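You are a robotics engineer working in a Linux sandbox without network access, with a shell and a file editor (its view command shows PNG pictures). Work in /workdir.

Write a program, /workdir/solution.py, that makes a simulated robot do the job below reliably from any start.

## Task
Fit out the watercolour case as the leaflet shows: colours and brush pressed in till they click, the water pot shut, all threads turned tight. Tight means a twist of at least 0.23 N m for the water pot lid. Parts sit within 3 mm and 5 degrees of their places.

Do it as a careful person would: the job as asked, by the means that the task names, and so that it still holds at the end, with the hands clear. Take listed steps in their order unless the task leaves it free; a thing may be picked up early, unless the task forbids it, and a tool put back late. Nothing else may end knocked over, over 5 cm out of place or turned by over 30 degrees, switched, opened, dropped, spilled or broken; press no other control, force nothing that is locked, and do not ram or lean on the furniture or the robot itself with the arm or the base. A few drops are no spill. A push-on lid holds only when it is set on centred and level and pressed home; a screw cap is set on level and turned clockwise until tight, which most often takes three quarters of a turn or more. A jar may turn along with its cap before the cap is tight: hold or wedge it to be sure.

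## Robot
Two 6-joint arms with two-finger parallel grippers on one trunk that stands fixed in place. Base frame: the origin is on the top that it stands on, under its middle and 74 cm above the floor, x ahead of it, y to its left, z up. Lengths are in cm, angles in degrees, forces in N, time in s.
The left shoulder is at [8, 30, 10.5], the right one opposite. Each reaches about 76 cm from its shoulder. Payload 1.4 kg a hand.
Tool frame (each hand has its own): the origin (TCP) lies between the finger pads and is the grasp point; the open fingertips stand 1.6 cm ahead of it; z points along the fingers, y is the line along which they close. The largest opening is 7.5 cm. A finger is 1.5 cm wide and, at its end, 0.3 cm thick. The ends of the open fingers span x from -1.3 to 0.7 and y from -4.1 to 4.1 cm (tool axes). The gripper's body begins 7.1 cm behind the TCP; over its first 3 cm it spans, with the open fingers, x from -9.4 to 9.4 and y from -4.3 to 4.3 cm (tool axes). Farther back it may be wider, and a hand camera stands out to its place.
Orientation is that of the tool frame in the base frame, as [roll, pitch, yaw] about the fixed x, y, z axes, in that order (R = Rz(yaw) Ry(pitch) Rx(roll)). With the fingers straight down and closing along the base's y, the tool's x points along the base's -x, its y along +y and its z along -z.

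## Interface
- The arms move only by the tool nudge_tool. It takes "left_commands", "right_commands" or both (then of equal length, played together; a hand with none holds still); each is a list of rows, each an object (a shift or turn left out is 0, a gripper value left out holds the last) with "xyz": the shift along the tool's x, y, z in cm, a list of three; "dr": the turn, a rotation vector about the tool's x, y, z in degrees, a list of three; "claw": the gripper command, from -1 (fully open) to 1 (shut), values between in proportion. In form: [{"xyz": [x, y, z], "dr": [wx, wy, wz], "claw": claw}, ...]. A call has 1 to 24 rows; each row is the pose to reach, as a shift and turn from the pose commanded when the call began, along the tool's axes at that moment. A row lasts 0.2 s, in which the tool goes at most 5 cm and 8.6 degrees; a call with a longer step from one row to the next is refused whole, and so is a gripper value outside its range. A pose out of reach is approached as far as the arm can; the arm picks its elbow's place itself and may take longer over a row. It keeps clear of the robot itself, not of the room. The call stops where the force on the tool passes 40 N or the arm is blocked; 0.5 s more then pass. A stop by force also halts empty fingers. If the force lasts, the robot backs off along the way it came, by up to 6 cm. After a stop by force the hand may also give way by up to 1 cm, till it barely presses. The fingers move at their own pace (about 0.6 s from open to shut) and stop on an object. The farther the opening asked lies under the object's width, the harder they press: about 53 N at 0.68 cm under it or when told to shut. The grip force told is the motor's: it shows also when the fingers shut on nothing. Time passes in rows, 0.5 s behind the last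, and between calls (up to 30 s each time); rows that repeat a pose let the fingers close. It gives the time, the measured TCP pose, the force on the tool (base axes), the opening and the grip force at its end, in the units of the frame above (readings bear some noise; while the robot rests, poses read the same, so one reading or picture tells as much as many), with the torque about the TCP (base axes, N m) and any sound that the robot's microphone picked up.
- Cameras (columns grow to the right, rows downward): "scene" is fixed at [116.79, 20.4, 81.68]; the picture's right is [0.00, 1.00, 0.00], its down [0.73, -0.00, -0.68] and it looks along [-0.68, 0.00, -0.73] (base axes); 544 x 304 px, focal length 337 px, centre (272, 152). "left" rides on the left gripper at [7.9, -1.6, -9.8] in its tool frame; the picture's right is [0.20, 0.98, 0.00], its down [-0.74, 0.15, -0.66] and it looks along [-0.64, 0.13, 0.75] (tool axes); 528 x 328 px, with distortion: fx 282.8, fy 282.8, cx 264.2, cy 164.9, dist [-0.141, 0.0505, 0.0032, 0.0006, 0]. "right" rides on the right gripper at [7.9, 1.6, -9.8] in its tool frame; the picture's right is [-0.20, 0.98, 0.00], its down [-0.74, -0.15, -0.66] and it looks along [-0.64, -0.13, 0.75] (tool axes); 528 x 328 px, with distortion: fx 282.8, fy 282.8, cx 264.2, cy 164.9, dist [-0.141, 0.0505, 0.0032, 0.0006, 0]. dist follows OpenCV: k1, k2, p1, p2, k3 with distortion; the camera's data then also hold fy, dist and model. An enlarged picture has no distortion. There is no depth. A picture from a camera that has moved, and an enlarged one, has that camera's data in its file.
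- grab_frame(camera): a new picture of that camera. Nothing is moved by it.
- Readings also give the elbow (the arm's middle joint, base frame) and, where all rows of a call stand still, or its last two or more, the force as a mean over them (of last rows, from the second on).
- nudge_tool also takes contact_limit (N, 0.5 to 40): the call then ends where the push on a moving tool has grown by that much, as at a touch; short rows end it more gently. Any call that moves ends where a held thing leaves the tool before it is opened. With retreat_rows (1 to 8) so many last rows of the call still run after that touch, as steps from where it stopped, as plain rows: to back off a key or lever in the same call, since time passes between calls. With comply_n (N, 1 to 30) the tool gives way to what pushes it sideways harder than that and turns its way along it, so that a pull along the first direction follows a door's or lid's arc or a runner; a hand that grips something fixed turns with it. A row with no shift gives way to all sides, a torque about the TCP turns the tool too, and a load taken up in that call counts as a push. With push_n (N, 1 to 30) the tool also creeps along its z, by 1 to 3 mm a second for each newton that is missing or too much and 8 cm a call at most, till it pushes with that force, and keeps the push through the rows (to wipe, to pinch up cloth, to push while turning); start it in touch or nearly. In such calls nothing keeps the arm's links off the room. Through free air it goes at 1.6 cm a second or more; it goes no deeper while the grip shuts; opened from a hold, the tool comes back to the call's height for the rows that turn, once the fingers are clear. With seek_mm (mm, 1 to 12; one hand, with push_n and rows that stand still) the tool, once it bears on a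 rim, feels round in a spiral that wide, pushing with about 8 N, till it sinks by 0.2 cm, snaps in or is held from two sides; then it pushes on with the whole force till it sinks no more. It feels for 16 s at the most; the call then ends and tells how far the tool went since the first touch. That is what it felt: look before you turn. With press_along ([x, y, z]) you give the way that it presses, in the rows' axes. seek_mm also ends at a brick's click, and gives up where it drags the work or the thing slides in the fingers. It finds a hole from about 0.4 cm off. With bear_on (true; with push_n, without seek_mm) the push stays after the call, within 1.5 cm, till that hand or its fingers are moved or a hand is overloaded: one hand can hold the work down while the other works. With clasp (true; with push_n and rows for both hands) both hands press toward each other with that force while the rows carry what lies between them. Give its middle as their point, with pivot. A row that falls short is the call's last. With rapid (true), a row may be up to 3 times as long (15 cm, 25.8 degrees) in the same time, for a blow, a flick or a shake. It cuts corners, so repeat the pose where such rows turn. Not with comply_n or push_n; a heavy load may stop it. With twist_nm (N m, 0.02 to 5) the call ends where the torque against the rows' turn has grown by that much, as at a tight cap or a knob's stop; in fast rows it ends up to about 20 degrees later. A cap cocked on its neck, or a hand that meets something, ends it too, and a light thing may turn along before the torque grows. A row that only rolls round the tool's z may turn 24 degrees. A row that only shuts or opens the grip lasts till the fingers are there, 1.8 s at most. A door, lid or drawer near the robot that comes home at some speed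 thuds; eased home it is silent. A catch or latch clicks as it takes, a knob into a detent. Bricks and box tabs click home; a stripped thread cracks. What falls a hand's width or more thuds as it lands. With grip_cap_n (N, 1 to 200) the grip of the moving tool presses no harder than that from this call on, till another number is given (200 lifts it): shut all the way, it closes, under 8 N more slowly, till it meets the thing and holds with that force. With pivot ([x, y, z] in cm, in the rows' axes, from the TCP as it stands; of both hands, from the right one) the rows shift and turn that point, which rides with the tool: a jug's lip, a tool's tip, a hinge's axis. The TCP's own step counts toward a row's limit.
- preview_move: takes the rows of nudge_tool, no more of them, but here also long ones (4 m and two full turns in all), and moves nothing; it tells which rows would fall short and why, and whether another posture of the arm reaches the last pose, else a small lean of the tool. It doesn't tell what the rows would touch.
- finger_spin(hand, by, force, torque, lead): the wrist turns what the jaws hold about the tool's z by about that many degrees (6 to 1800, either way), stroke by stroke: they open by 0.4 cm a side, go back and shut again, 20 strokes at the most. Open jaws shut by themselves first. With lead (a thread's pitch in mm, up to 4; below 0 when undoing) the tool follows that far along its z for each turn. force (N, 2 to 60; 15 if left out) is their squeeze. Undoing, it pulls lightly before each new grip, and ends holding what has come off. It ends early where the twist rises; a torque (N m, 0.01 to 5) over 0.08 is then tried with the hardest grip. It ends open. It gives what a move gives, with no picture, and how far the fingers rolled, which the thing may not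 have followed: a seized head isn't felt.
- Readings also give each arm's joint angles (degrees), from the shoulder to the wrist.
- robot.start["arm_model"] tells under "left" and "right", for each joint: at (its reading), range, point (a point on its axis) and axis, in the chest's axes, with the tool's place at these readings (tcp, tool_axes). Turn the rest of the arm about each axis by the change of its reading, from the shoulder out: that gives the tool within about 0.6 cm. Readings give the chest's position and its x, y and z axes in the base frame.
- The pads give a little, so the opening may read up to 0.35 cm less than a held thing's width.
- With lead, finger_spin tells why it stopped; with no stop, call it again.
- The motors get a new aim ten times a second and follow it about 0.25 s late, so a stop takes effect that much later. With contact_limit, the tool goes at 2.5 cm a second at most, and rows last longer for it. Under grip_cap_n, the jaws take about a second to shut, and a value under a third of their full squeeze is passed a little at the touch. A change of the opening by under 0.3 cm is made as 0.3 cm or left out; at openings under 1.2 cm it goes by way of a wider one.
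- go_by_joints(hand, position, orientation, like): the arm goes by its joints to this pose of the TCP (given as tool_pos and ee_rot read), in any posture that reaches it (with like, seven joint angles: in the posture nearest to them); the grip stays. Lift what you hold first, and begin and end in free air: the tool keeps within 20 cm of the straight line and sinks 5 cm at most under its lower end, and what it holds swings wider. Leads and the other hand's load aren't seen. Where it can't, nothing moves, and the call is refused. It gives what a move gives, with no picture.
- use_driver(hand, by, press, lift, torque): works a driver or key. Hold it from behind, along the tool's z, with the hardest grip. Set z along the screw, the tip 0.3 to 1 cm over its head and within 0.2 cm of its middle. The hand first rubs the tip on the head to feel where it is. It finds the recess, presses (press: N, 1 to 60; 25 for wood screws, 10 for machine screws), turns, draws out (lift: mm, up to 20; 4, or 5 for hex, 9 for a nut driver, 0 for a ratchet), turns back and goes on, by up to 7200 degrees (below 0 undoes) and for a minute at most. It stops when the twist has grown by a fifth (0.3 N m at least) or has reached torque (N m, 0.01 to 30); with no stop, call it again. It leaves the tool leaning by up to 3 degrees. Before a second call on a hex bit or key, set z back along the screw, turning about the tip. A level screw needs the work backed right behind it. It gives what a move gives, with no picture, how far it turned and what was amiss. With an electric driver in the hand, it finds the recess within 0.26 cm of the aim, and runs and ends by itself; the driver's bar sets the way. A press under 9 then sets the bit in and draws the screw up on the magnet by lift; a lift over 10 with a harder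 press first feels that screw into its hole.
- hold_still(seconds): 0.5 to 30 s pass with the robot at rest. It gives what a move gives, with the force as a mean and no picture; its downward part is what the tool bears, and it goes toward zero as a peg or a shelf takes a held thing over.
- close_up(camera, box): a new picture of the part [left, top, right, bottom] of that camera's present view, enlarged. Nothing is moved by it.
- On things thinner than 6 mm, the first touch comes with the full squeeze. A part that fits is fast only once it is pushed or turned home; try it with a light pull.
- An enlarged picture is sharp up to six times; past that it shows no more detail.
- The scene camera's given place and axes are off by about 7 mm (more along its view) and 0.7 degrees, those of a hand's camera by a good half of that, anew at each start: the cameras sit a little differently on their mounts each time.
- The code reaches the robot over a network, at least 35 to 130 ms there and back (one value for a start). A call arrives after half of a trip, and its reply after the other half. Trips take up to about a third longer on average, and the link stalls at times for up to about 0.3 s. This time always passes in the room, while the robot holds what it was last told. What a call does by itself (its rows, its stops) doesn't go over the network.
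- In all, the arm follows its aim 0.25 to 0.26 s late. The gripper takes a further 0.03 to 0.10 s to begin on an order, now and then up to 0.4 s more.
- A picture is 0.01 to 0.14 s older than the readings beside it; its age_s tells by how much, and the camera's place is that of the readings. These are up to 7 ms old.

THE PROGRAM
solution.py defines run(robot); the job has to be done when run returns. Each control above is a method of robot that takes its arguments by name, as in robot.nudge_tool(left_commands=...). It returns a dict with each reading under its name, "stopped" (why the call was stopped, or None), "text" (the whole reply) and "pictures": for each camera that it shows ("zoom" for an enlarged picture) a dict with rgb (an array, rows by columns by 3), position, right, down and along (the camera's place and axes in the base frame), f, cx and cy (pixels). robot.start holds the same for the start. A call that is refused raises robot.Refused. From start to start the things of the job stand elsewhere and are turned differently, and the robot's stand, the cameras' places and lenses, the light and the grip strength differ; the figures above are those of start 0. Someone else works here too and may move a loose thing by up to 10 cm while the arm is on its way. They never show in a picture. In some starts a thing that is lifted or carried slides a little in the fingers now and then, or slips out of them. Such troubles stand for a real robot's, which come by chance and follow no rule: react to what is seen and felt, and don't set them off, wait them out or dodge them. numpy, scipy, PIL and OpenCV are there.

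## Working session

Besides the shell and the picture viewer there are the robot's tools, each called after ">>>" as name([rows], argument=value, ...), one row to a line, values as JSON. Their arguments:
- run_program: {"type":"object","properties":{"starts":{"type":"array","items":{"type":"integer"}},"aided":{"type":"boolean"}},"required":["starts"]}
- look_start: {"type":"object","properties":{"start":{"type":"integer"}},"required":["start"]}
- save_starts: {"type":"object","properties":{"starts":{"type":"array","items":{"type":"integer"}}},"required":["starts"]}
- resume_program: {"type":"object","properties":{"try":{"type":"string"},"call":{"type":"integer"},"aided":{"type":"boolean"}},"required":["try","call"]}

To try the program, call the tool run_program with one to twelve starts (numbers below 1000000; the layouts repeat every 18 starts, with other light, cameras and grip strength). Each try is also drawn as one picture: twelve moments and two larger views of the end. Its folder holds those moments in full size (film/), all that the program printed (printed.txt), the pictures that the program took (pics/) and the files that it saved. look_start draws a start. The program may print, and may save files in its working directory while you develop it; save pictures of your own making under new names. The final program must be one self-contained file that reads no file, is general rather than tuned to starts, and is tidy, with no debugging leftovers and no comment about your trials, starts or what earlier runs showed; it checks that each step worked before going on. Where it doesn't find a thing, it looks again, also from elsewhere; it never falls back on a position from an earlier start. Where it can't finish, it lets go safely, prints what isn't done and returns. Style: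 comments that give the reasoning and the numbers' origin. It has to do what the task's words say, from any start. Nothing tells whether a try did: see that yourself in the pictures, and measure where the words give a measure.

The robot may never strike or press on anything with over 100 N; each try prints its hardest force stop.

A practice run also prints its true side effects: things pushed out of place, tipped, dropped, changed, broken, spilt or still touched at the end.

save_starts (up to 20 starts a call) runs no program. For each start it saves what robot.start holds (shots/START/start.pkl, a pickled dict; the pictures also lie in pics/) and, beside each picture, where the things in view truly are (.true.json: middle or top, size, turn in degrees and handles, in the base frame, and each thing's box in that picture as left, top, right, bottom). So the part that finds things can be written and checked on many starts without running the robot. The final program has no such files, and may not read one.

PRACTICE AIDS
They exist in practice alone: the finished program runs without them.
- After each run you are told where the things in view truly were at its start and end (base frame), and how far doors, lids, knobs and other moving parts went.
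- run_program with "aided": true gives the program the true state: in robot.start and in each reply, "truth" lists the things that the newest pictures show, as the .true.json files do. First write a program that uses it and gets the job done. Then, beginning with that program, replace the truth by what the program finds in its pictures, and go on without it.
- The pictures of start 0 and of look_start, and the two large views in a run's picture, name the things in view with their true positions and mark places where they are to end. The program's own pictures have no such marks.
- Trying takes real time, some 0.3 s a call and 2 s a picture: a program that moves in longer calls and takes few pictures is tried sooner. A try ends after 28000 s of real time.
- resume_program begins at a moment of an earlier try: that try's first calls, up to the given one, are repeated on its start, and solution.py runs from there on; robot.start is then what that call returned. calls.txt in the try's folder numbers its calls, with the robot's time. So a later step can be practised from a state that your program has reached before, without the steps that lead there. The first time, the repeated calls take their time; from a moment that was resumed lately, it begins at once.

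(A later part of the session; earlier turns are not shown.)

```bash
cd /workdir && ls -la . src dev tmp | head -120 && wc -l src/*.py && cat mk py
```

```text
.:
total 116
drwxr-xr-x 10 agent agent  4096 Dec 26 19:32 .
drwxr-xr-x 22 root  root   4096 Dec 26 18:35 ..
drwxr-xr-x  2 agent agent  4096 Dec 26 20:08 __pycache__
drwxr-xr-x  2 agent agent  4096 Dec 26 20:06 dev
-rwxr-xr-x  1 agent agent   135 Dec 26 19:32 mk
drwxr-xr-x  2 agent agent  4096 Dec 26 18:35 pics
-rwxr-xr-x  1 agent agent    87 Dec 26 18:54 py
drwxr-xr-x 24 agent agent  4096 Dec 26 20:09 runs
drwxr-xr-x 63 agent agent  4096 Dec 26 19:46 shots
-rw-r--r--  1 agent agent 69108 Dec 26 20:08 solution.py
drwxr-xr-x  2 agent agent  4096 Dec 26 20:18 src
drwxr-xr-x  3 agent agent  4096 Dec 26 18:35 start0
drwxr-xr-x  2 agent agent  4096 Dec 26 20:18 tmp

dev:
total 72
drwxr-xr-x  2 agent agent 4096 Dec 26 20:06 .
drwxr-xr-x 10 agent agent 4096 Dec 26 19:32 ..
-rw-r--r--  1 agent agent  617 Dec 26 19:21 data.py
-rw-r--r--  1 agent agent 1131 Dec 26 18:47 e1.py
-rw-r--r--  1 agent agent 1553 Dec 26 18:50 e2.py
-rw-r--r--  1 agent agent 1284 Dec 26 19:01 e3.py
-rw-r--r--  1 agent agent 1670 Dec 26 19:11 e4.py
-rw-r--r--  1 agent agent 3815 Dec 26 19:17 e5.py
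-rw-r--r--  1 agent agent 1039 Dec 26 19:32 e6.py
-rw-r--r--  1 agent agent 2628 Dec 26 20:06 e7.py
-rw-r--r--  1 agent agent  950 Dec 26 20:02 e8.py
-rw-r--r--  1 agent agent 4620 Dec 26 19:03 explib.py
-rw-r--r--  1 agent agent 7336 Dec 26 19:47 layouts.py
-rw-r--r--  1 agent agent 1123 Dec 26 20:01 lib.py
-rw-r--r--  1 agent agent 2284 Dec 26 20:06 log.py
-rw-r--r--  1 agent agent 1789 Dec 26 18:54 vis0.py

src:
total 104
drwxr-xr-x  2 agent agent  4096 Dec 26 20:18 .
drwxr-xr-x 10 agent agent  4096 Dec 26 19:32 ..
-rw-r--r--  1 agent agent  5974 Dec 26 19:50 a_geometry.py
-rw-r--r--  1 agent agent  3595 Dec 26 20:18 b_things.py
-rw-r--r--  1 agent agent  6383 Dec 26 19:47 c1_view.py
-rw-r--r--  1 agent agent 17146 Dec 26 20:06 c2_find.py
-rw-r--r--  1 agent agent  3033 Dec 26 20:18 c3_held.py
-rw-r--r--  1 agent agent  7771 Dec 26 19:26 e_plan.py
-rw-r--r--  1 agent agent 11654 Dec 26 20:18 f_hand.py
-rw-r--r--  1 agent agent 12661 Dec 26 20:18 g_world.py
-rw-r--r--  1 agent agent 12272 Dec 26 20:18 h_job.py
-rw-r--r--  1 agent agent  3412 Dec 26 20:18 i_job.py

tmp:
total 95276
drwxr-xr-x  2 agent agent     4096 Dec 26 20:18 .
drwxr-xr-x 10 agent agent     4096 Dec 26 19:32 ..
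-rw-r--r--  1 agent agent     2397 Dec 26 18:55 ba.pkl
-rw-r--r--  1 agent agent    22778 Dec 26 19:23 cams.pkl
-rw-r--r--  1 agent agent    14697 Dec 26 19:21 cols.pkl
-rw-r--r--  1 agent agent     2669 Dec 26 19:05 f1.py
-rw-r--r--  1 agent agent 40599696 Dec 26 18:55 fits.pkl
-rw-r--r--  1 agent agent      567 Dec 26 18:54 g1.py
-rw-r--r--  1 agent agent     3278 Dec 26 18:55 g2.py
-rw-r--r--  1 agent agent     1962 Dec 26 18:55 g3.py
-rw-r--r--  1 agent agent     1369 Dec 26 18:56 g4.py
-rw-r--r--  1 agent agent     1378 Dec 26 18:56 g5.py
-rw-r--r--  1 agent agent     1023 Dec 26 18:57 k1.py
-rw-r--r--  1 agent agent      523 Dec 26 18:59 k2.py
-rw-r--r--  1 agent agent     1669 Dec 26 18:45 kin0.py
-rw-r--r--  1 agent agent   145674 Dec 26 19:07 l0.png
-rw-r--r--  1 agent agent   142133 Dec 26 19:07 l1.png
-rw-r--r--  1 agent agent     1593 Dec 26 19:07 lay.py
-rw-r--r--  1 agent agent  2451926 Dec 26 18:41 m0.png
-rw-r--r--  1 agent agent  2504459 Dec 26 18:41 m1.png
-rw-r--r--  1 agent agent     1057 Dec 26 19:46 mklay.py
-rw-r--r--  1 agent agent      812 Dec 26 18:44 mont.py
-rw-r--r--  1 agent agent 51495095 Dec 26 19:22 obs.pkl
-rw-r--r--  1 agent agent      881 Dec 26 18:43 reach.py
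-rw-r--r--  1 agent agent      469 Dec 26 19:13 s1.py
-rw-r--r--  1 agent agent      313 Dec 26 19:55 show.py
-rw-r--r--  1 agent agent     1125 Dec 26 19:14 t1.py
-rw-r--r--  1 agent agent     2112 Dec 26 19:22 t10.py
-rw-r--r--  1 agent agent     2371 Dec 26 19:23 t11.py
-rw-r--r--  1 agent agent     2263 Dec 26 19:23 t12.py
-rw-r--r--  1 agent agent     1162 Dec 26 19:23 t13.py
-rw-r--r--  1 agent agent     3179 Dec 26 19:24 t14.py
-rw-r--r--  1 agent agent      863 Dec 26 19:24 t15.py
-rw-r--r--  1 agent agent     1191 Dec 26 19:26 t16.py
-rw-r--r--  1 agent agent      819 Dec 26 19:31 t17.py
-rw-r--r--  1 agent agent     1108 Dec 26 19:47 t18.py
-rw-r--r--  1 agent agent      975 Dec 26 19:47 t19.py
-rw-r--r--  1 agent agent      464 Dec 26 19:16 t2.py
-rw-r--r--  1 agent agent      775 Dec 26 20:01 t20.py
-rw-r--r--  1 agent agent      428 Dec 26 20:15 t21.py
-rw-r--r--  1 agent agent     1118 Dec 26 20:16 t22.py
-rw-r--r--  1 agent agent     1514 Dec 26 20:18 t23.py
-rw-r--r--  1 agent agent      711 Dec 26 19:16 t3.py
-rw-r--r--  1 agent agent      486 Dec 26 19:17 t4.py
-rw-r--r--  1 agent agent      485 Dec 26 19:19 t5.py
-rw-r--r--  1 agent agent      769 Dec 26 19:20 t6.py
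-rw-r--r--  1 agent agent      837 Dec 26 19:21 t7.py
-rw-r--r--  1 agent agent      506 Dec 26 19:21 t8.py
-rw-r--r--  1 agent agent     1873 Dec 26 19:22 t9.py
  158 src/a_geometry.py
   66 src/b_things.py
  122 src/c1_view.py
  307 src/c2_find.py
   44 src/c3_held.py
  142 src/e_plan.py
  240 src/f_hand.py
  219 src/g_world.py
  227 src/h_job.py
   80 src/i_job.py
 1605 total
#!/bin/sh
cd /workdir; cat src/*.py "$@" > solution.py; python3 -m pyflakes solution.py 2>/dev/null; python3 -m py_compile solution.py
#!/bin/bash
rm -f /workdir/tmp/a.png
PYTHONPATH=/workdir:$PYTHONPATH exec python3 "$@"
```

```bash
cd /workdir && cat src/a_geometry.py src/b_things.py
```

```text
import itertools

import cv2
import numpy as np
from scipy.ndimage import gaussian_filter1d, map_coordinates
from scipy.optimize import least_squares, linear_sum_assignment
from scipy.spatial.transform import Rotation

# ======================================================================================
# Geometry. Lengths are in cm, angles in degrees; a pose is a 4x4 matrix, and most of the
# helpers also take stacks of them.
# ======================================================================================

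inv, norm = np.linalg.inv, np.linalg.norm
UP = np.array([0.0, 0.0, 1.0])


class Trouble(Exception):
    """A step did not work; the message says which."""


def rot(axis, angle):
    """Rotation about the x, y or z axis (0, 1, 2)."""
    c, s = np.cos(np.radians(angle)), np.sin(np.radians(angle))
    i, j = (axis + 1) % 3, (axis + 2) % 3
    R = np.zeros(np.shape(angle) + (3, 3))
    R[..., axis, axis] = 1
    R[..., i, i], R[..., j, j], R[..., j, i], R[..., i, j] = c, c, s, -s
    return R


def pose(R=np.eye(3), p=(0, 0, 0)):
    T = np.zeros(np.broadcast_shapes(np.shape(R)[:-2], np.shape(p)[:-1]) + (4, 4))
    T[..., :3, :3], T[..., :3, 3], T[..., 3, 3] = R, p, 1
    return T


def level(x, y, z=0.0, yaw=0.0):
    """An upright pose."""
    return pose(rot(2, yaw), np.stack(np.broadcast_arrays(x, y, z), -1))


def twist(x):
    """The pose of a shift x[:3] and a rotation vector x[3:6]."""
    return pose(cv2.Rodrigues(np.radians(np.asarray(x[3:6], float)))[0], x[:3])


def untwist(T):
    return np.concatenate([T[..., :3, 3], Rotation.from_matrix(T[..., :3, :3]).as_rotvec(degrees=True)], -1)


def carry(T, points):
    """Points (n, 3) or one point of the frame T, in the frame that T is given in."""
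    points = np.asarray(points, float)
    if points.ndim == 1:
        return T[..., :3, :3] @ points + T[..., :3, 3]
    return points @ np.swapaxes(T[..., :3, :3], -1, -2) + T[..., None, :3, 3]


def shifted(T, by):
    return pose(T[..., :3, :3], T[..., :3, 3] + by)


def between(A, B, parts):
    """Poses at these parts of the straight way from A to B."""
    turn = Rotation.from_matrix(B[:3, :3] @ A[:3, :3].T).as_rotvec()
    parts = np.asarray(parts, float)[:, None]
    return pose(Rotation.from_rotvec(turn * parts).as_matrix() @ A[:3, :3],
                A[:3, 3] + (B[:3, 3] - A[:3, 3]) * parts)


def bearing(v):
    return np.degrees(np.arctan2(v[..., 1], v[..., 0]))


def yaw_of(T):
    return bearing(T[..., :3, 0])


def lean_of(T):
    return np.degrees(np.arccos(np.clip(T[..., 2, 2], -1, 1)))


def wrap(angle, period=360):
    return (angle + period / 2) % period - period / 2


def heading(angle):
    return rot(2, angle)[..., 0]


def grid(*axes):
    """All combinations of the values, as one flat array for each axis."""
    return [a.ravel() for a in np.meshgrid(*(np.asarray(a, float) for a in axes), indexing="ij")]


# The arm's links and joint ranges, as robot.start["arm_model"] gives them. The six joints are
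# counted so that both arms share one model: waist, shoulder, elbow, wrist pitch, yaw and roll.
MIRROR = {"left": -1, "right": 1}
WAIST = {"left": np.array([6.0, 30.0, 10.5]), "right": np.array([6.0, -30.0, 10.5])}
SHOULDER, UPPER_ARM, FOREARM = np.array([2.0, 0, 0]), 26.4, np.array([24.5, 0, 6.0])
WRIST_LINK, WRIST_TO_TCP = np.array([0, 0, -7.4]), np.array([4.4, 0, 16.625])
LOWEST = np.array([-148, -88, 13.8, -88, -88, -118])  # at 13.8 the elbow is straight
HIGHEST = np.array([148, 118, 175, 88, 88, 118])
FINGERS_DOWN = np.diag([-1.0, 1.0, -1.0])


def tool(point, azimuth, tilt=0.0, roll=0.0):
    """A tool pose: the fingers lean by tilt toward azimuth. At roll 0 they close along a level
    line and the camera rides on the side away from azimuth."""
    return pose(rot(2, azimuth) @ rot(1, -np.asarray(tilt)) @ FINGERS_DOWN @ rot(2, roll), point)


def links(base, q):
    """Shoulder, elbow and wrist points and the tool pose, for an arm with its waist at base."""
    q = np.moveaxis(np.asarray(q, float), -1, 0)
    waist = base[:3, :3] @ rot(2, q[0])
    shoulder = base[:3, 3] + waist @ SHOULDER
    elbow = shoulder + waist @ rot(1, q[1]) @ (UP * UPPER_ARM)
    wrist = elbow + waist @ rot(1, q[1] + q[2] - 90) @ FOREARM
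    pitched = waist @ rot(1, q[1] + q[2] + q[3] - 180)
    R = pitched @ rot(0, -q[4]) @ FINGERS_DOWN @ rot(2, q[5])
    return shoulder, elbow, wrist, pose(R, wrist + pitched @ WRIST_LINK + R @ WRIST_TO_TCP)


def forward(base, q):
    return links(base, q)[3]


def inverse(base, T):
    """The joint angles for a tool pose, elbow up; NaN where the arm is too short."""
    T = inv(base) @ T
    R = T[..., :3, :3]
    w = T[..., :3, 3] - R @ WRIST_TO_TCP
    waist = bearing(w)
    B = rot(2, -waist) @ R @ FINGERS_DOWN
    pitch = np.degrees(np.arctan2(B[..., 0, 2], B[..., 2, 2]))
    yaw = np.degrees(np.arcsin(np.clip(B[..., 1, 2], -1, 1)))
    roll = -np.degrees(np.arctan2(B[..., 1, 0], B[..., 1, 1]))
    w = (rot(2, -waist) @ w[..., None])[..., 0] - SHOULDER - rot(1, pitch) @ WRIST_LINK
    a, b = UPPER_ARM, norm(FOREARM)
    cosine = ((w ** 2).sum(-1) - a * a - b * b) / (2 * a * b)
    bend = np.arccos(np.where(np.abs(cosine) <= 1, cosine, np.nan))
    shoulder = np.degrees(np.arctan2(w[..., 0], w[..., 2])
                          - np.arctan2(b * np.sin(bend), a + b * np.cos(bend)))
    elbow = np.degrees(bend + np.arctan2(FOREARM[2], FOREARM[0]))
    return np.stack([waist, shoulder, elbow, wrap(pitch + 180 - shoulder - elbow), yaw, roll], -1)


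def leeway(q):
    """How far the nearest joint is from the end of its range; negative when out of reach."""
    return np.nan_to_num(np.minimum(q - LOWEST, HIGHEST - q), nan=-99).min(-1)


def jacobian(base, q):
    """The TCP's shift and turn (base axes) for one degree of each joint, a column each."""
    T, moved = forward(base, q), forward(base, q + 0.01 * np.eye(6))
    return untwist(pose(moved[:, :3, :3] @ T[:3, :3].T, moved[:, :3, 3] - T[:3, 3])).T / 0.01


# ======================================================================================
# The things of the job. Sizes are measured in pictures of them. The case's frame lies on the
# table under the middle of its board, with x along its length toward the ring.
# ======================================================================================

COLOURS = ["yellow", "orange", "red", "pink", "purple", "blue", "teal", "green", "brown", "black"]
# The leaflet lists the back row, then the front row, each from the ring's end.
ORDER = COLOURS[4::-1] + COLOURS[:4:-1]
LOOSE = COLOURS + ["brush", "lid", "pot"]
BOARD = np.array([27.0, 15.0, 1.6])
WELLS = {name: np.array([-10.9 + 3.9 * (i % 5), 4.4 - 5.2 * (i // 5), 1.2])
         for i, name in enumerate(COLOURS)}
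LABEL = np.array([1.73, 2.64])  # the colour on a well's floor
BLOCK = np.array([2.2, 3.2, 1.6])
SNAP = 0.1  # how far a block sinks below the well's floor as it clicks
PAINT = np.array([1.9, 2.9])  # the colour on a block's white top
RING, RING_RADIUS, RING_TOP = np.array([10.1, 2.6, 1.6]), 2.45, 2.7
CLIPS, CLIP_TOP = np.array([[-4.3, -5.6, 0.0], [2.7, -5.6, 0.0]]), 3.0
POT_RADIUS, POT_HEIGHT, MOUTH_RADIUS = 2.0, 4.4, 1.5
LID_RADIUS, LID_HEIGHT = 2.1, 1.4
LID_SET, LID_SHUT = 3.6, 3.3  # the height of its lower rim when set on the pot, and when screwed down
# The brush's frame lies under its axis, halfway between the places that the clips take.
BRUSH_RADIUS, BRUSH_ENDS, HANDLE_END = 0.6, (-8.0, 9.3), 4.5
BRUSH_SEAT, REST_HEIGHT = np.array([-0.8, -5.6, 1.95]), 1.2
LEAFLET, LEAFLET_LEAN, LEAFLET_FOOT = np.array([42.0, 30.0]), 28.0, 19.3
FOOT_PLATE = np.array([7.2, 20.0])  # the dark plate that each arm stands on


def solid(T, centre, half, radius=0.0, margin=0.0):
    """An obstacle: a box in the frame T whose upright edges are rounded by radius."""
    return inv(T @ pose(p=centre)), np.array(half, float), radius, margin


def solids_of(name, T):
    """The obstacles that stand for a thing at the pose T."""
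    if name == "case":
        return [solid(T, UP * BOARD[2] / 2, BOARD / 2),
                solid(T, RING, (0, 0, RING_TOP - RING[2]), RING_RADIUS)] + [
                    solid(T, clip, (0.3, 0.85, CLIP_TOP)) for clip in CLIPS]
    if name == "leaflet":
        # It falls over at a touch and is only seen from afar, hence the margin.
        board = T @ pose(rot(0, -LEAFLET_LEAN))
        return [solid(board, UP * LEAFLET[1] / 2, (LEAFLET[0] / 2, 0.2, LEAFLET[1] / 2), 0, 1.5),
                solid(T, (0, LEAFLET_FOOT / 2, 0), (LEAFLET[0] / 2, LEAFLET_FOOT / 2, 0.4))]
    if name == "pot":
        return [solid(T, UP * POT_HEIGHT / 2, (0, 0, POT_HEIGHT / 2), POT_RADIUS)]
    if name == "lid":
        return [solid(T, UP * LID_HEIGHT / 2, (0, 0, LID_HEIGHT / 2), LID_RADIUS)]
    if name == "brush":
        a, b = BRUSH_ENDS
        return [solid(T, ((a + b) / 2, 0, BRUSH_RADIUS), ((b - a) / 2, BRUSH_RADIUS, BRUSH_RADIUS))]
    if name == "rest":
        return [solid(T, (0, 0, 0.15), (4.1, 1.2, 0.15))] + [
            solid(T, (x, 0, 0.85), (0.6, 1.2, 0.85)) for x in (-3.5, 3.5)]
    return [solid(T, UP * BLOCK[2] / 2, BLOCK / 2)]


def balls_of(name):
    """Balls (x, y, z, radius) in a thing's frame that stand for it while it is carried."""
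    if name == "brush":
        return np.array([[x, 0, BRUSH_RADIUS, BRUSH_RADIUS] for x in np.linspace(*BRUSH_ENDS, 12)])
    if name in ("pot", "lid"):
        return np.array([[*(1.5 * heading(a))[:2], 0.6, 0.6] for a in range(0, 360, 45)])
    return np.array([[x, y, 0.6, 0.6] for x in (-0.6, 0.6) for y in (-1.1, 0, 1.1)])
```

```bash
cd /workdir && cat src/c1_view.py src/c2_find.py src/c3_held.py
```

```text
# ======================================================================================
# Seeing
# ======================================================================================

class View:
    """A picture with its camera, whose pose T is in the base frame."""

    def __init__(self, picture):
        self.rgb = np.ascontiguousarray(picture["rgb"], np.float32)
        self.size = np.array(self.rgb.shape[1::-1])
        u, _, v = np.linalg.svd(np.array([picture["right"], picture["down"], picture["along"]]).T)
        self.T = pose(u @ v, picture["position"])
        self.f = np.array([picture["f"], picture.get("fy", picture["f"])])
        self.centre = np.array([picture["cx"], picture["cy"]]) - 0.5  # pixels count from their middle
        self.dist = np.array(picture.get("dist", [0] * 5), float)
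        self.blocked = np.zeros(self.rgb.shape[:2], bool)

    def block(self, centres, radii):
        """Mark the pixels that these balls cover."""
        mask = self.blocked.astype(np.uint8)
        for centre, radius in zip(centres, radii):
            cv2.circle(mask, np.clip(self.pixels(centre), -9999, 9999).astype(int).tolist(), int(radius * self.scale(centre)), 1, -1)
        self.blocked = mask > 0

    @property
    def eye(self):
        return self.T[:3, 3]

    def pixels(self, points):
        """Where points of the base frame show; far off the picture if they are out of sight."""
        p = (points - self.eye) @ self.T[:3, :3]
        depth = np.maximum(p[..., 2], 1e-3)
        x, y = p[..., 0] / depth, p[..., 1] / depth
        r = np.minimum(x * x + y * y, 2.5)  # the lens's polynomial holds only in its field
        k1, k2, p1, p2, k3 = self.dist
        g = 1 + r * (k1 + r * (k2 + r * k3))
        return np.stack([x * g + 2 * p1 * x * y + p2 * (r + 2 * x * x),
                         y * g + 2 * p2 * x * y + p1 * (r + 2 * y * y)], -1) * self.f + self.centre

    def rays(self, pixels):
        K = np.array([[self.f[0], 0, self.centre[0]], [0, self.f[1], self.centre[1]], [0, 0, 1]])
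        flat = cv2.undistortPointsIter(np.array(pixels, float).reshape(-1, 1, 2), K, self.dist, None,
                                       None, (cv2.TERM_CRITERIA_COUNT, 12, 0))[:, 0]
        return (np.c_[flat, np.ones(len(flat))] @ self.T[:3, :3].T).reshape(*np.shape(pixels)[:-1], 3)

    def on_plane(self, pixels, height):
        """The points at this height that the pixels show."""
        rays = self.rays(pixels)
        return self.eye + rays * ((height - self.eye[2]) / np.minimum(rays[..., 2:], -1e-3))

    def shows(self, points, border=0):
        at = self.pixels(points)
        return ((at >= border) & (at <= self.size - 1 - border)).all(-1)

    def sample(self, pixels, image=None):
        """The colours (or the values of another image) at these pixels; NaN off the picture."""
        image = self.rgb if image is None else image
        at = pixels.reshape(-1, 2).T[::-1]
        planes = [map_coordinates(plane, at, order=1, cval=np.nan)
                  for plane in np.moveaxis(np.atleast_3d(image), -1, 0)]
        return np.stack(planes, -1).reshape(pixels.shape[:-1] + image.shape[2:])

    def scale(self, point):
        """Pixels per cm at a point, across the line of sight."""
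        return self.f[0] / max((point - self.eye) @ self.T[:3, 2], 1.0)


def around(T, reach, step, turn=0, turn_step=1):
    """Upright poses on a grid round T."""
    span, turns = np.arange(-reach, reach + 1e-6, step), np.arange(-turn, turn + 1e-6, turn_step)
    x, y, yaw = grid(span, span, turns)
    return T @ level(x, y, 0, yaw)


def leaflet_marks():
    """Points of the leaflet's frame, and how blue it is there: white 1, tan 0.55, brown 0.1. It
    carries six pictures and a title; blue tells its white from these and from the table alike."""
    x, z = grid(np.arange(-20, 21, 2), np.arange(-3, 30, 2))
    blue = np.where(z < 0, 0.55, 1.0)
    for across, up, width, height, slant, shade in (
            (-13.6, 19.2, 11, 5.2, -11, 0.1), (0, 18.8, 11, 5.6, -11, 0.55), (13.6, 19.0, 11, 5.2, -11, 0.55),
            (-13.4, 5.2, 11, 5.2, -11, 0.55), (0.1, 6.9, 11, 5.2, -11, 0.1), (13.7, 6.4, 12.6, 7, 0, 0.1),
            (-5.2, 29, 29, 2, 0, 0.65)):
        inside = np.abs(np.c_[x - across, z - up] @ rot(2, slant)[:2, :2]) - [width / 2, height / 2]
        blue += (shade - 1) * np.clip(0.5 - inside.max(1) / 2, 0, 1)
    return np.where(z[:, None] < 0, np.c_[x, z, 0 * x], np.c_[x, 0 * x, z] @ rot(0, -LEAFLET_LEAN).T), blue


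def find_leaflet(views, guesses):
    """The leaflet's best pose near the guesses, and how well it matches (1 at best)."""
    points, blue = leaflet_marks()
    middle = carry(guesses[len(guesses) // 2], UP * 12)

    def plane(view):
        """The view's blue, blurred by 0.7 cm, without the arms and the dark grey fingers and mast."""
        grey = (view.rgb.max(2) < 80) & (np.ptp(view.rgb, axis=2) < 16)
        known = (~grey & ~view.blocked).astype(np.float32)
        total, weight = (cv2.GaussianBlur(a, (0, 0), 0.7 * view.f[0] / norm(middle - view.eye))
                         for a in (view.rgb[..., 2] * known, known))
        return np.where(weight > 0.6, total / np.maximum(weight, 0.6), np.nan)

    def match(poses):
        """The correlation with the marks, weighted by how many of them each view shows."""
        total, counts = 0, 0
        for view, image in zip(views, planes):
            seen = view.sample(view.pixels(carry(poses, points)), image)
            known = ~np.isnan(seen)
            known &= (carry(inv(poses @ pose(rot(0, -LEAFLET_LEAN))), view.eye)[:, 1] < 0)[:, None]
            count, seen = known.sum(1, keepdims=True), np.nan_to_num(seen) * known
            a = (seen - seen.sum(1, keepdims=True) / np.maximum(count, 1)) * known
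            b = (blue - (blue * known).sum(1, keepdims=True) / np.maximum(count, 1)) * known
            total += count[:, 0] * (a * b).sum(1) / np.sqrt(((a * a).sum(1) + 2e4) * ((b * b).sum(1) + 0.5))
            counts += count[:, 0]
        return total / (counts + 40)

    planes = [plane(view) for view in views]
    scores = np.concatenate([match(part) for part in np.array_split(guesses, len(guesses) // 2000 + 1)])
    near = np.concatenate([around(guesses[k], 1.5, 0.5, 6, 2) for k in np.argsort(-scores)[:8]])
    scores = match(near)
    return near[scores.argmax()], scores.max()


# The paints as the cameras show them beside a white of 255.
PAINTS = np.array([[252, 240, 50], [250, 158, 32], [228, 42, 32], [251, 168, 210], [121, 53, 174],
                   [42, 87, 217], [32, 190, 194], [71, 165, 42], [155, 86, 38], [42, 38, 38]], float)


def unlikeness(rgb, white):
    """How far colours are from each of the ten paints; about 1 for a fair match. The hue counts
    most, as the exposure is only known roughly."""
    a, b = np.nan_to_num(rgb, nan=255.0)[..., None, :] * (255 / white) + 25, PAINTS + 25
    top, paint_top = a.max(-1, keepdims=True), b.max(-1, keepdims=True)
    return ((a / top - b / paint_top) ** 2).sum(-1) / 0.2 ** 2 + (np.log(top / paint_top)[..., 0] / 0.3) ** 2


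def well_colours(filled):
    """Where the colour of each well lies in the case's frame, and its size."""
    return (np.array([WELLS[c] + UP * (BLOCK[2] - SNAP) * (c in filled) for c in COLOURS]),
            np.array([PAINT if c in filled else LABEL for c in COLOURS]))


def find_case(view, guess, reach, turn, filled=()):
    """Search round the guess for the pattern of the ten wells' colours on the brown board. Gives
    the best pose and its score, to which each colour that is there adds about 0.7."""
    step, pad = 0.4, 36  # cells of a top view; no part of the board lies over 36 cells from its middle
    cells = int(reach / step)
    span = step * np.arange(-cells - pad, cells + pad + 1)
    x, y = np.meshgrid(span + guess[0, 3], span + guess[1, 3], indexing="ij")
    spots = well_colours(filled)[0]
    white = np.percentile(view.rgb.max(2), 97)
    tops = {z: view.sample(view.pixels(np.stack([x, y, 0 * x + z], -1))).astype(np.float32) for z in set(spots[:, 2])}
    planes = {z: np.exp(-unlikeness(top, white) / 2).astype(np.float32) for z, top in tops.items()}
    # A colour counts by how much it stands out from its surroundings, so plain wood gives nothing.
    maps = [planes[z][..., k] for k, z in enumerate(spots[:, 2])]
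    maps = [np.maximum(cv2.blur(m, (3, 3)) - cv2.blur(m, (11, 11)), 0) ** 0.5 for m in maps]
    # The bare board adds up to 1.5; its green is 0.6 of its red, that of the table 0.8.
    red, green, blue = np.moveaxis(np.nan_to_num(tops[min(tops)]), -1, 0)
    bare = [(x, y, 0) for x in (-11, -7, 0, 7, 11) for y in (-6, -4)] + [(x, y, 0) for x in (7, 12) for y in (-1, 6.4)]
    brown = cv2.blur(((green < 0.7 * red) & (green > 0.4 * red) & (blue < 0.8 * green) & (red > 50)).astype(np.float32), (3, 3))
    spots, maps = np.r_[spots, bare], maps + [brown * 1.5 / len(bare)] * len(bare)
    best, n = (guess, -1), 2 * cells + 1
    for yaw in yaw_of(guess) + np.arange(-turn, turn + 0.1, 2.5):
        offsets = np.round(spots @ rot(2, yaw).T / step).astype(int) + pad
        total = sum(m[i:i + n, j:j + n] for m, (i, j, _) in zip(maps, offsets))
        i, j = np.unravel_index(total.argmax(), total.shape)
        if total[i, j] > best[1]:
            best = level(x[i + pad, 0], y[0, j + pad], 0, yaw), total[i, j]
    return best


def rectangle(size, counts=(5, 7)):
    """Points on the sides of a level rectangle, clear of its corners, and the sides' normals."""
    points, normals = [], []
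    for axis, count in ((1, counts[0]), (0, counts[1])):
        for sign, along in itertools.product((-1, 1), np.linspace(-0.78, 0.78, count)):
            normals.append(np.eye(3)[axis] * sign)
            points.append((normals[-1] + np.eye(3)[1 - axis] * along) * np.r_[size, 0] / 2)
    return np.array(points), np.array(normals)


def across_outline(view, T, points, tangents, inside):
    """The pixels of an outline's points (in the frame T), and its normals in the picture,
    which point away from the points inside."""
    at = view.pixels(carry(T, points))
    along = view.pixels(carry(T, points + 0.01 * tangents)) - at
    across = np.c_[-along[:, 1], along[:, 0]] / (norm(along, axis=1)[:, None] + 1e-9)
    return at, across * np.sign(((at - view.pixels(carry(T, inside))) * across).sum(1))[:, None]


def scan(view, at, across, reach, inner, outer, image=None):
    """Look across an outline for the step from the colour inner toward the colour outer. Gives
    the pixels found, and which of them can be trusted."""
    steps = np.arange(-np.ceil(reach) - 3, np.ceil(reach) + 3.1, 0.5)
    colours = view.sample(at[:, None] + across[:, None] * steps[:, None], image)
    shape = (len(at), colours.shape[2])
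    inner, contrast = np.broadcast_to(inner, shape), np.broadcast_to(np.subtract(outer, inner), shape)
    size = np.maximum(norm(contrast, axis=1), 1)[:, None]
    mix = ((colours - inner[:, None]) * contrast[:, None]).sum(2) / size ** 2
    slope = np.nan_to_num(gaussian_filter1d(mix, 1.3, axis=1, order=1))
    # Of several steps the right one has the inner colour just behind it.
    behind = np.nan_to_num(norm(colours - inner[:, None], axis=2) / size, nan=9)
    behind = np.minimum(np.roll(behind, 4, axis=1), np.roll(behind, 6, axis=1))
    rows, k = np.arange(len(at)), (slope * (behind < 0.33))[:, 6:-6].argmax(1) + 6
    before, peak, after = slope[rows, k - 1], slope[rows, k], slope[rows, k + 1]
    offset = steps[k] + 0.25 * (after - before) / np.maximum(2 * peak - before - after, 1e-6)
    rise = np.max([mix[rows, k + d] for d in (2, 3, 4, 5)], axis=0)
    good = (peak > 0.045) & (peak >= np.maximum(before, after)) & (behind[rows, k] < 0.33) & (rise > 0.5)
    return at + across * np.clip(offset, -reach - 1, reach + 1)[:, None], good


class Fit:
    """A thing's pose T, fitted to the edges of a picture; share is the part of its outline that
    was found where it should be."""

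    def __init__(self, view, T, edges, spread, reach):
        """edges(T, reach) gives outline points in the thing's frame, their normals in the picture
        and what scan found. spread is how far T may be off (shifts and turns in its own frame),
        reach the same in pixels."""
        # A seventh unknown: blur moves an edge toward its dark side, by 0.35 pixels or so.
        spread, x = np.r_[np.maximum(spread, 1e-4), 0.12], np.zeros(7)
        self.T, self.share = T, 0.0
        for window in (reach, max(reach / 2, 2.5), 2.5, 1.5):
            points, across, found, good = edges(self.T, window)
            self.agree = np.zeros(len(good), bool)
            if good.sum() < 6:
                return

            def misses(x):
                at = view.pixels(carry(T @ twist(x * spread), points[good]))
                return ((at - found[good]) * across[good]).sum(1) - 0.35 + x[6] * spread[6]

            # Gauss-Newton, with less weight on edges that lie far from the outline.
            for _ in range(4):
                r = misses(x)
                J = np.array([misses(x + 0.01 * e) - r for e in np.eye(7)]).T / 0.01
                soft = max(0.3, 1.5 * np.median(np.abs(r)))
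                weight = 1 / (1 + (r / soft) ** 2) / (2 * soft) ** 2
                H = J.T @ (J * weight[:, None])
                x = x - np.linalg.solve(H + np.eye(7), J.T @ (weight * r) + x)
            self.T = T @ twist(x * spread)
        r = np.abs(misses(x))
        self.agree[good] = r < 1.0
        self.share, self.error, self.strain = self.agree.mean(), np.median(r), norm(x)
        self.covariance = (inv(H + np.eye(7)) * np.outer(spread, spread))[:6, :6]


def colour_within(view, T, centre, size):
    x, y = grid(np.linspace(-0.25, 0.25, 3) * size[0], np.linspace(-0.3, 0.3, 5) * size[1])
    colours = view.sample(view.pixels(carry(T, centre + np.c_[x, y, 0 * x])))
    return np.median(np.nan_to_num(colours, nan=128), axis=0)


def white_round(view, T, centre, size):
    """The colour of the white rim, 0.15 cm wide, round a patch of paint."""
    points = np.concatenate([rectangle(size + k)[0] for k in (0.05, 0.15, 0.25)]) + centre
    colours = np.nan_to_num(view.sample(view.pixels(carry(T, points))))
    return np.maximum(colours[np.argsort(-colours.min(1))[2:14]].mean(0), 1)


def fit_patches(view, T, centres, sizes, spread, reach):
    """Fit the outlines of white-rimmed patches of colour that lie level in the frame T."""
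    sides = [rectangle(size) for size in sizes]
    points = np.concatenate([p + centre for (p, _), centre in zip(sides, centres)])
    normals, count = np.concatenate([n for _, n in sides]), len(sides[0][0])

    def edges(T, window):
        inner = np.array([colour_within(view, T, c, s) for c, s in zip(centres, sizes)])
        white = np.max([white_round(view, T, c, s) for c, s in zip(centres, sizes)], axis=0)
        at, across = across_outline(view, T, points, np.cross(UP, normals), points - 0.1 * normals)
        return points, across, *scan(view, at, across, window, np.repeat(inner, count, 0), white)

    return Fit(view, T, edges, spread, reach)


def fit_block(view, T, spread, reach):
    return fit_patches(view, T, [UP * BLOCK[2]], [PAINT], spread, reach)


def paint_of(view, T):
    """How unlike each of the ten paints the top of the block at T is."""
    return unlikeness(*(f(view, T, UP * BLOCK[2], PAINT) for f in (colour_within, white_round)))


# What is dark about the lid (all of it) and the pot (its mouth): circles, as (radius, height).
DARK = {"lid": [(LID_RADIUS, 0.0), (LID_RADIUS, LID_HEIGHT)], "pot": [(MOUTH_RADIUS, POT_HEIGHT)]}


def silhouette(view, T, name):
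    """The points of the dark circles that lie on their common outline, and the outline's area."""
    spokes = heading(np.arange(0, 360, 10))
    points = np.concatenate([radius * spokes + UP * z for radius, z in DARK[name]])
    at = view.pixels(carry(T, points)).astype(np.float32)
    hull = cv2.convexHull(at, returnPoints=False)[:, 0]
    return points[hull], cv2.contourArea(at[hull])


def fit_round(view, T, name, spread, reach):
    middle = UP * np.mean([z for _, z in DARK[name]])
    red = view.rgb[..., :1]  # wood, metal and white are all bright in red

    def edges(T, window):
        points = silhouette(view, T, name)[0]
        at, across = across_outline(view, T, points, np.cross(UP, points), 0 * points + middle)
        inner = np.median(np.nan_to_num(view.sample(view.pixels(carry(T, (points + middle) / 2)), red)))
        return points, across, *scan(view, at, across, window, [inner], [2 * inner + 50], red)

    return Fit(view, T, edges, spread, reach)


def redness(view):
    """Low for the brush's red handle, high for wood, white and dark things."""
    return 255 * (view.rgb[..., 1:2] + 12) / (view.rgb[..., :1] + 12)


def fit_brush(view, T, spread, reach):
    """Fit the red handle: its two long sides, where it is a plain cylinder, and both its ends."""
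    image, axis = redness(view), UP * BRUSH_RADIUS
    along = np.outer(np.linspace(BRUSH_ENDS[0] + 2.8, HANDLE_END - 0.4, 16), [1, 0, 0]) + axis

    def edges(T, window):
        eye = carry(inv(T), view.eye)
        side = np.cross([1, 0, 0], eye - axis)
        side /= norm(side)
        front = np.cross(side, [1, 0, 0])
        # At each end the outline follows the rim's near half, or the far half if that end faces the camera.
        rim = [np.cos(a) * front + np.sin(a) * side for a in np.radians([-30, -15, 0, 15, 30])]
        ends = [(x * np.eye(3)[0] + axis + radius * np.array(rim) * far, x * 0.9)
                for x, radius, far in ((BRUSH_ENDS[0], 0.45, -1 if eye[0] < BRUSH_ENDS[0] else 1),
                                       (HANDLE_END, BRUSH_RADIUS, 1))]
        points = np.concatenate([along + BRUSH_RADIUS * side, along - BRUSH_RADIUS * side] + [p for p, _ in ends])
        tangents = np.r_[np.tile([1, 0, 0], (32, 1)), np.tile(np.cross([1, 0, 0], rim), (2, 1))]
        inside = np.concatenate([along, along] + [p * [0, 1, 1] + [x, 0, 0] for p, x in ends])
        at, across = across_outline(view, T, points, tangents, inside)
        inner = np.percentile(np.nan_to_num(view.sample(view.pixels(carry(T, along)), image), nan=255), 20)
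        return points, across, *scan(view, at, across, window, [inner], [inner + 110], image)

    return Fit(view, T, edges, spread, reach)


def spots(view, image, thresholds, height, areas):
    """Spots of an image that lie under a threshold: their outlines in pixels, and on the plane at
    this height, if their area there is in range."""
    for threshold in thresholds:
        contours, nesting = cv2.findContours((image < threshold).astype(np.uint8), cv2.RETR_CCOMP, cv2.CHAIN_APPROX_NONE)
        for contour, nest in zip(contours, nesting[0] if contours else ()):
            contour = contour[:, 0]
            if nest[3] >= 0 or not 14 < len(contour) < 900 or contour.min() == 0 or (contour == view.size - 1).any():
                continue
            out = contour - contour.mean(0)  # a contour runs half a pixel inside the edge
            contour = (contour + 0.5 * out / np.maximum(norm(out, axis=1), 1)[:, None])[::len(out) // 60 + 1]
            flat = view.on_plane(contour, height)[:, :2].astype(np.float32)
            if areas[0] < cv2.contourArea(flat) < areas[1]:
                yield contour.astype(np.float32), flat


def grounded(view, T, height):
    """The upright pose on the table at which a thing's point of that height shows as it does at T."""
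    top = view.on_plane(view.pixels(carry(T, UP * height)), height)
    return level(top[0], top[1], 0, yaw_of(T))


def find_blocks(view, hidden):
    """The blocks that stand upright on the table, as (pose, paint_of). hidden tells for a point
    whether something else is seen there."""
    found, tried = [], []
    for channel in (2, 1, 0):
        for _, flat in spots(view, view.rgb[..., channel], (50, 75, 100, 130, 165, 185, 205, 228), BLOCK[2], (3, 8)):
            centre, sides, angle = cv2.minAreaRect(flat)
            T = level(*centre, 0, angle + 90 * (sides[0] > sides[1]))
            if (np.abs(np.sort(sides) / PAINT - 1).max() > 0.3 or cv2.contourArea(flat) < 0.74 * np.prod(sides)
                    or any(norm(T[:3, 3] - B[:3, 3]) < 1.5 for B, _ in found)
                    or sum(norm(T[:3, 3] - p) < 1 for p in tried) > 2 or hidden(carry(T, UP * BLOCK[2]))):
                continue
            tried.append(T[:3, 3])
            fit = fit_block(view, T, (1, 1, 0.02 * view.eye[2], 1, 1, 15), 3)
            if fit.share >= 0.7 and paint_of(view, fit.T).min() < 5:
                found.append((grounded(view, fit.T, BLOCK[2]), paint_of(view, fit.T)))
    return found


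def find_round(view, hidden):
    """The lid and the open pot on the table, as (name, pose, misfit)."""
    found = []
    for contour, flat in spots(view, view.rgb.max(2), (45, 65, 90, 115), 1.0, (5, 45)):
        area, fits = cv2.contourArea(contour), []
        if area < 0.9 * cv2.contourArea(cv2.convexHull(contour)):
            continue
        for name, height in (("lid", LID_HEIGHT / 2), ("pot", POT_HEIGHT)):
            top = view.on_plane(np.array(cv2.minAreaRect(contour)[0]), height)
            T = level(top[0], top[1])
            if abs(np.log(area / silhouette(view, T, name)[1])) < 0.3 and not hidden(top):
                fit = fit_round(view, T, name, (1, 1, 0.012 * view.eye[2], 0, 0, 0), 3)
                if fit.share > 0.75 and fit.strain < 5:
                    fits.append((name, grounded(view, fit.T, height), fit.error + 1 - fit.share + 0.05 * fit.strain))
        found += sorted(fits, key=lambda f: f[2])[:1]
    return found


def find_brush(view, hidden):
    """The brush on its rest or on the table, as (pose, misfit)."""
    found, length = [], HANDLE_END - BRUSH_ENDS[0]
    for _, flat in spots(view, redness(view)[..., 0], (90, 110, 130), REST_HEIGHT + BRUSH_RADIUS, (8, 32)):
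        centre, sides, angle = cv2.minAreaRect(flat)
        if abs(max(sides) / length - 1) > 0.17 or min(sides) > 2.8 or hidden(np.r_[centre, 1.8]):
            continue
        # Its ends differ by the brown hair beyond one of them.
        poses = [level(*centre, REST_HEIGHT, angle + 90 * (sides[0] < sides[1]) + turn)
                 @ level(-(HANDLE_END + BRUSH_ENDS[0]) / 2, 0) for turn in (0, 180)]
        hair = [np.nan_to_num(view.sample(view.pixels(carry(T, [[x, 0, BRUSH_RADIUS] for x in (6.8, 7.2, 7.6)])))[:, 1],
                              nan=160).mean() for T in poses]
        if min(hair) < 0.72 * max(hair):
            fit = fit_brush(view, poses[np.argmin(hair)], (1, 1, 0.3, 0, 0.5, 5), 4)
            if fit.share > 0.6:
                found.append((level(*fit.T[:3, 3], yaw_of(fit.T)), 1 - fit.share))
    return found


def find_foot_plates(view):
    """The shift in pixels that lays the outlines of the arms' dark foot plates onto the picture."""
    points, normals = rectangle(FOOT_PLATE, (4, 10))
    inner, outer = (view.pixels(np.concatenate([points + k * normals + at * [1, 1, 0] + 0.5 * UP for at in WAIST.values()]))
                    for k in (-0.7, 0.7))
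    shifts = np.array(grid(*[np.arange(-16, 16.1, 0.5)] * 2)).T  # three times the camera's 0.7 degrees
    inner, outer = (view.sample(at + shifts[:, None]) for at in (inner, outer))
    wood = np.clip((outer[..., 0] - outer[..., 2]) / 40, 0, 1)
    score = np.nansum(np.clip(outer[..., 0] / (inner[..., 0] + 20) - 1, 0, 1) * wood, axis=1)
    return shifts[(score - (shifts ** 2).sum(1) / 100).argmax()]


def edges_of(name, eye):
    """The edges of a held thing that an eye (in its frame) can see, each as six points."""
    t = np.linspace(-1, 1, 6)[:, None]
    if name in COLOURS:
        # Front is the upright face toward the eye, which stays bright between the fingers. The
        # block's edges are rounded, so its outline lies a little inside its box.
        k = np.abs(eye[:2]).argmax()
        front, side = np.eye(3)[k] * np.sign(eye[k]), np.eye(3)[1 - k]
        depth, width, top = BLOCK[k] / 2, BLOCK[1 - k] / 2, UP * BLOCK[2]
        across, rim = t * side * (width - 0.4), (BLOCK[0] - PAINT[0]) / 2
        return np.array([top + front * (depth - rim) + across, top - front * (depth - 0.05) + across,
                         front * (depth - 0.05) + 0.05 * UP + across]
                        + [top + s * side * (width - rim) + front * (depth - 0.8 + 0.5 * t) for s in (1, -1)]
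                        + [top / 2 * (1 + 0.6 * t) + s * side * (width - 0.02) + front * (depth - 0.02) for s in (1, -1)])
    # The lid, alone or on the pot: the near half of its lower rim and the far part of its upper one.
    foot = LID_SHUT if name == "pot" else 0.0
    return np.array([LID_RADIUS * heading(bearing(eye) + angle + 14 * t[:, 0]) + UP * (foot + height)
                     for angle, height in ((0, 0), (30, 0), (-30, 0), (58, 0), (-58, 0), (165, LID_HEIGHT), (-165, LID_HEIGHT))])


def find_in_hand(view, tool_pose, name, in_hand):
    """Where a thing sits between the fingers, which let it slide and tip only in their own plane,
    and how strong its edges are there (over 0.4 when it is seen)."""
    # Steps of colour count relative to the brightness around, so that shade doesn't matter.
    light = cv2.GaussianBlur(view.rgb.mean(2), (0, 0), 4)[..., None] + 25
    slopes = np.concatenate(np.gradient(cv2.GaussianBlur(view.rgb, (0, 0), 0.6), axis=(1, 0)), axis=2) / light
    pads = pose(p=(0, 0, 1.0))
    points = carry(inv(pads) @ in_hand, edges_of(name, carry(inv(tool_pose @ in_hand), view.eye)).reshape(-1, 3))
    best = np.zeros(4)
    for steps, counts in (((0.1, 0.1, 0.1, 6), (10, 1, 8, 4)), ((0.04, 0.04, 0.05, 2), (3, 2, 3, 2)), ((0.02, 0.02, 0.02, 1), (2, 1, 2, 1))):
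        slides = best + np.array(grid(*(step * np.arange(-n, n + 1) for step, n in zip(steps, counts)))).T
        moves = pads @ pose(rot(1, slides[:, 3]), slides[:, :3])
        at = view.pixels(carry(tool_pose @ moves, points)).reshape(len(moves), -1, 6, 2)
        along = np.gradient(at, axis=2)
        along /= norm(along, axis=-1, keepdims=True) + 1e-9
        seen = np.nan_to_num(view.sample(at, slopes))
        across = seen[..., :3] * along[..., 1:] - seen[..., 3:] * along[..., :1]
        strength = np.sqrt(norm(across.mean(2), axis=-1)).mean(1)
        # It most likely sits where it was gripped; a slide has to show clearly.
        k = (strength - 0.02 * np.minimum(np.abs(slides) / [0.3, 0.2, 0.15, 2], 2).sum(1)).argmax()
        best = slides[k]
    return moves[k] @ inv(pads) @ in_hand, strength[k]
```

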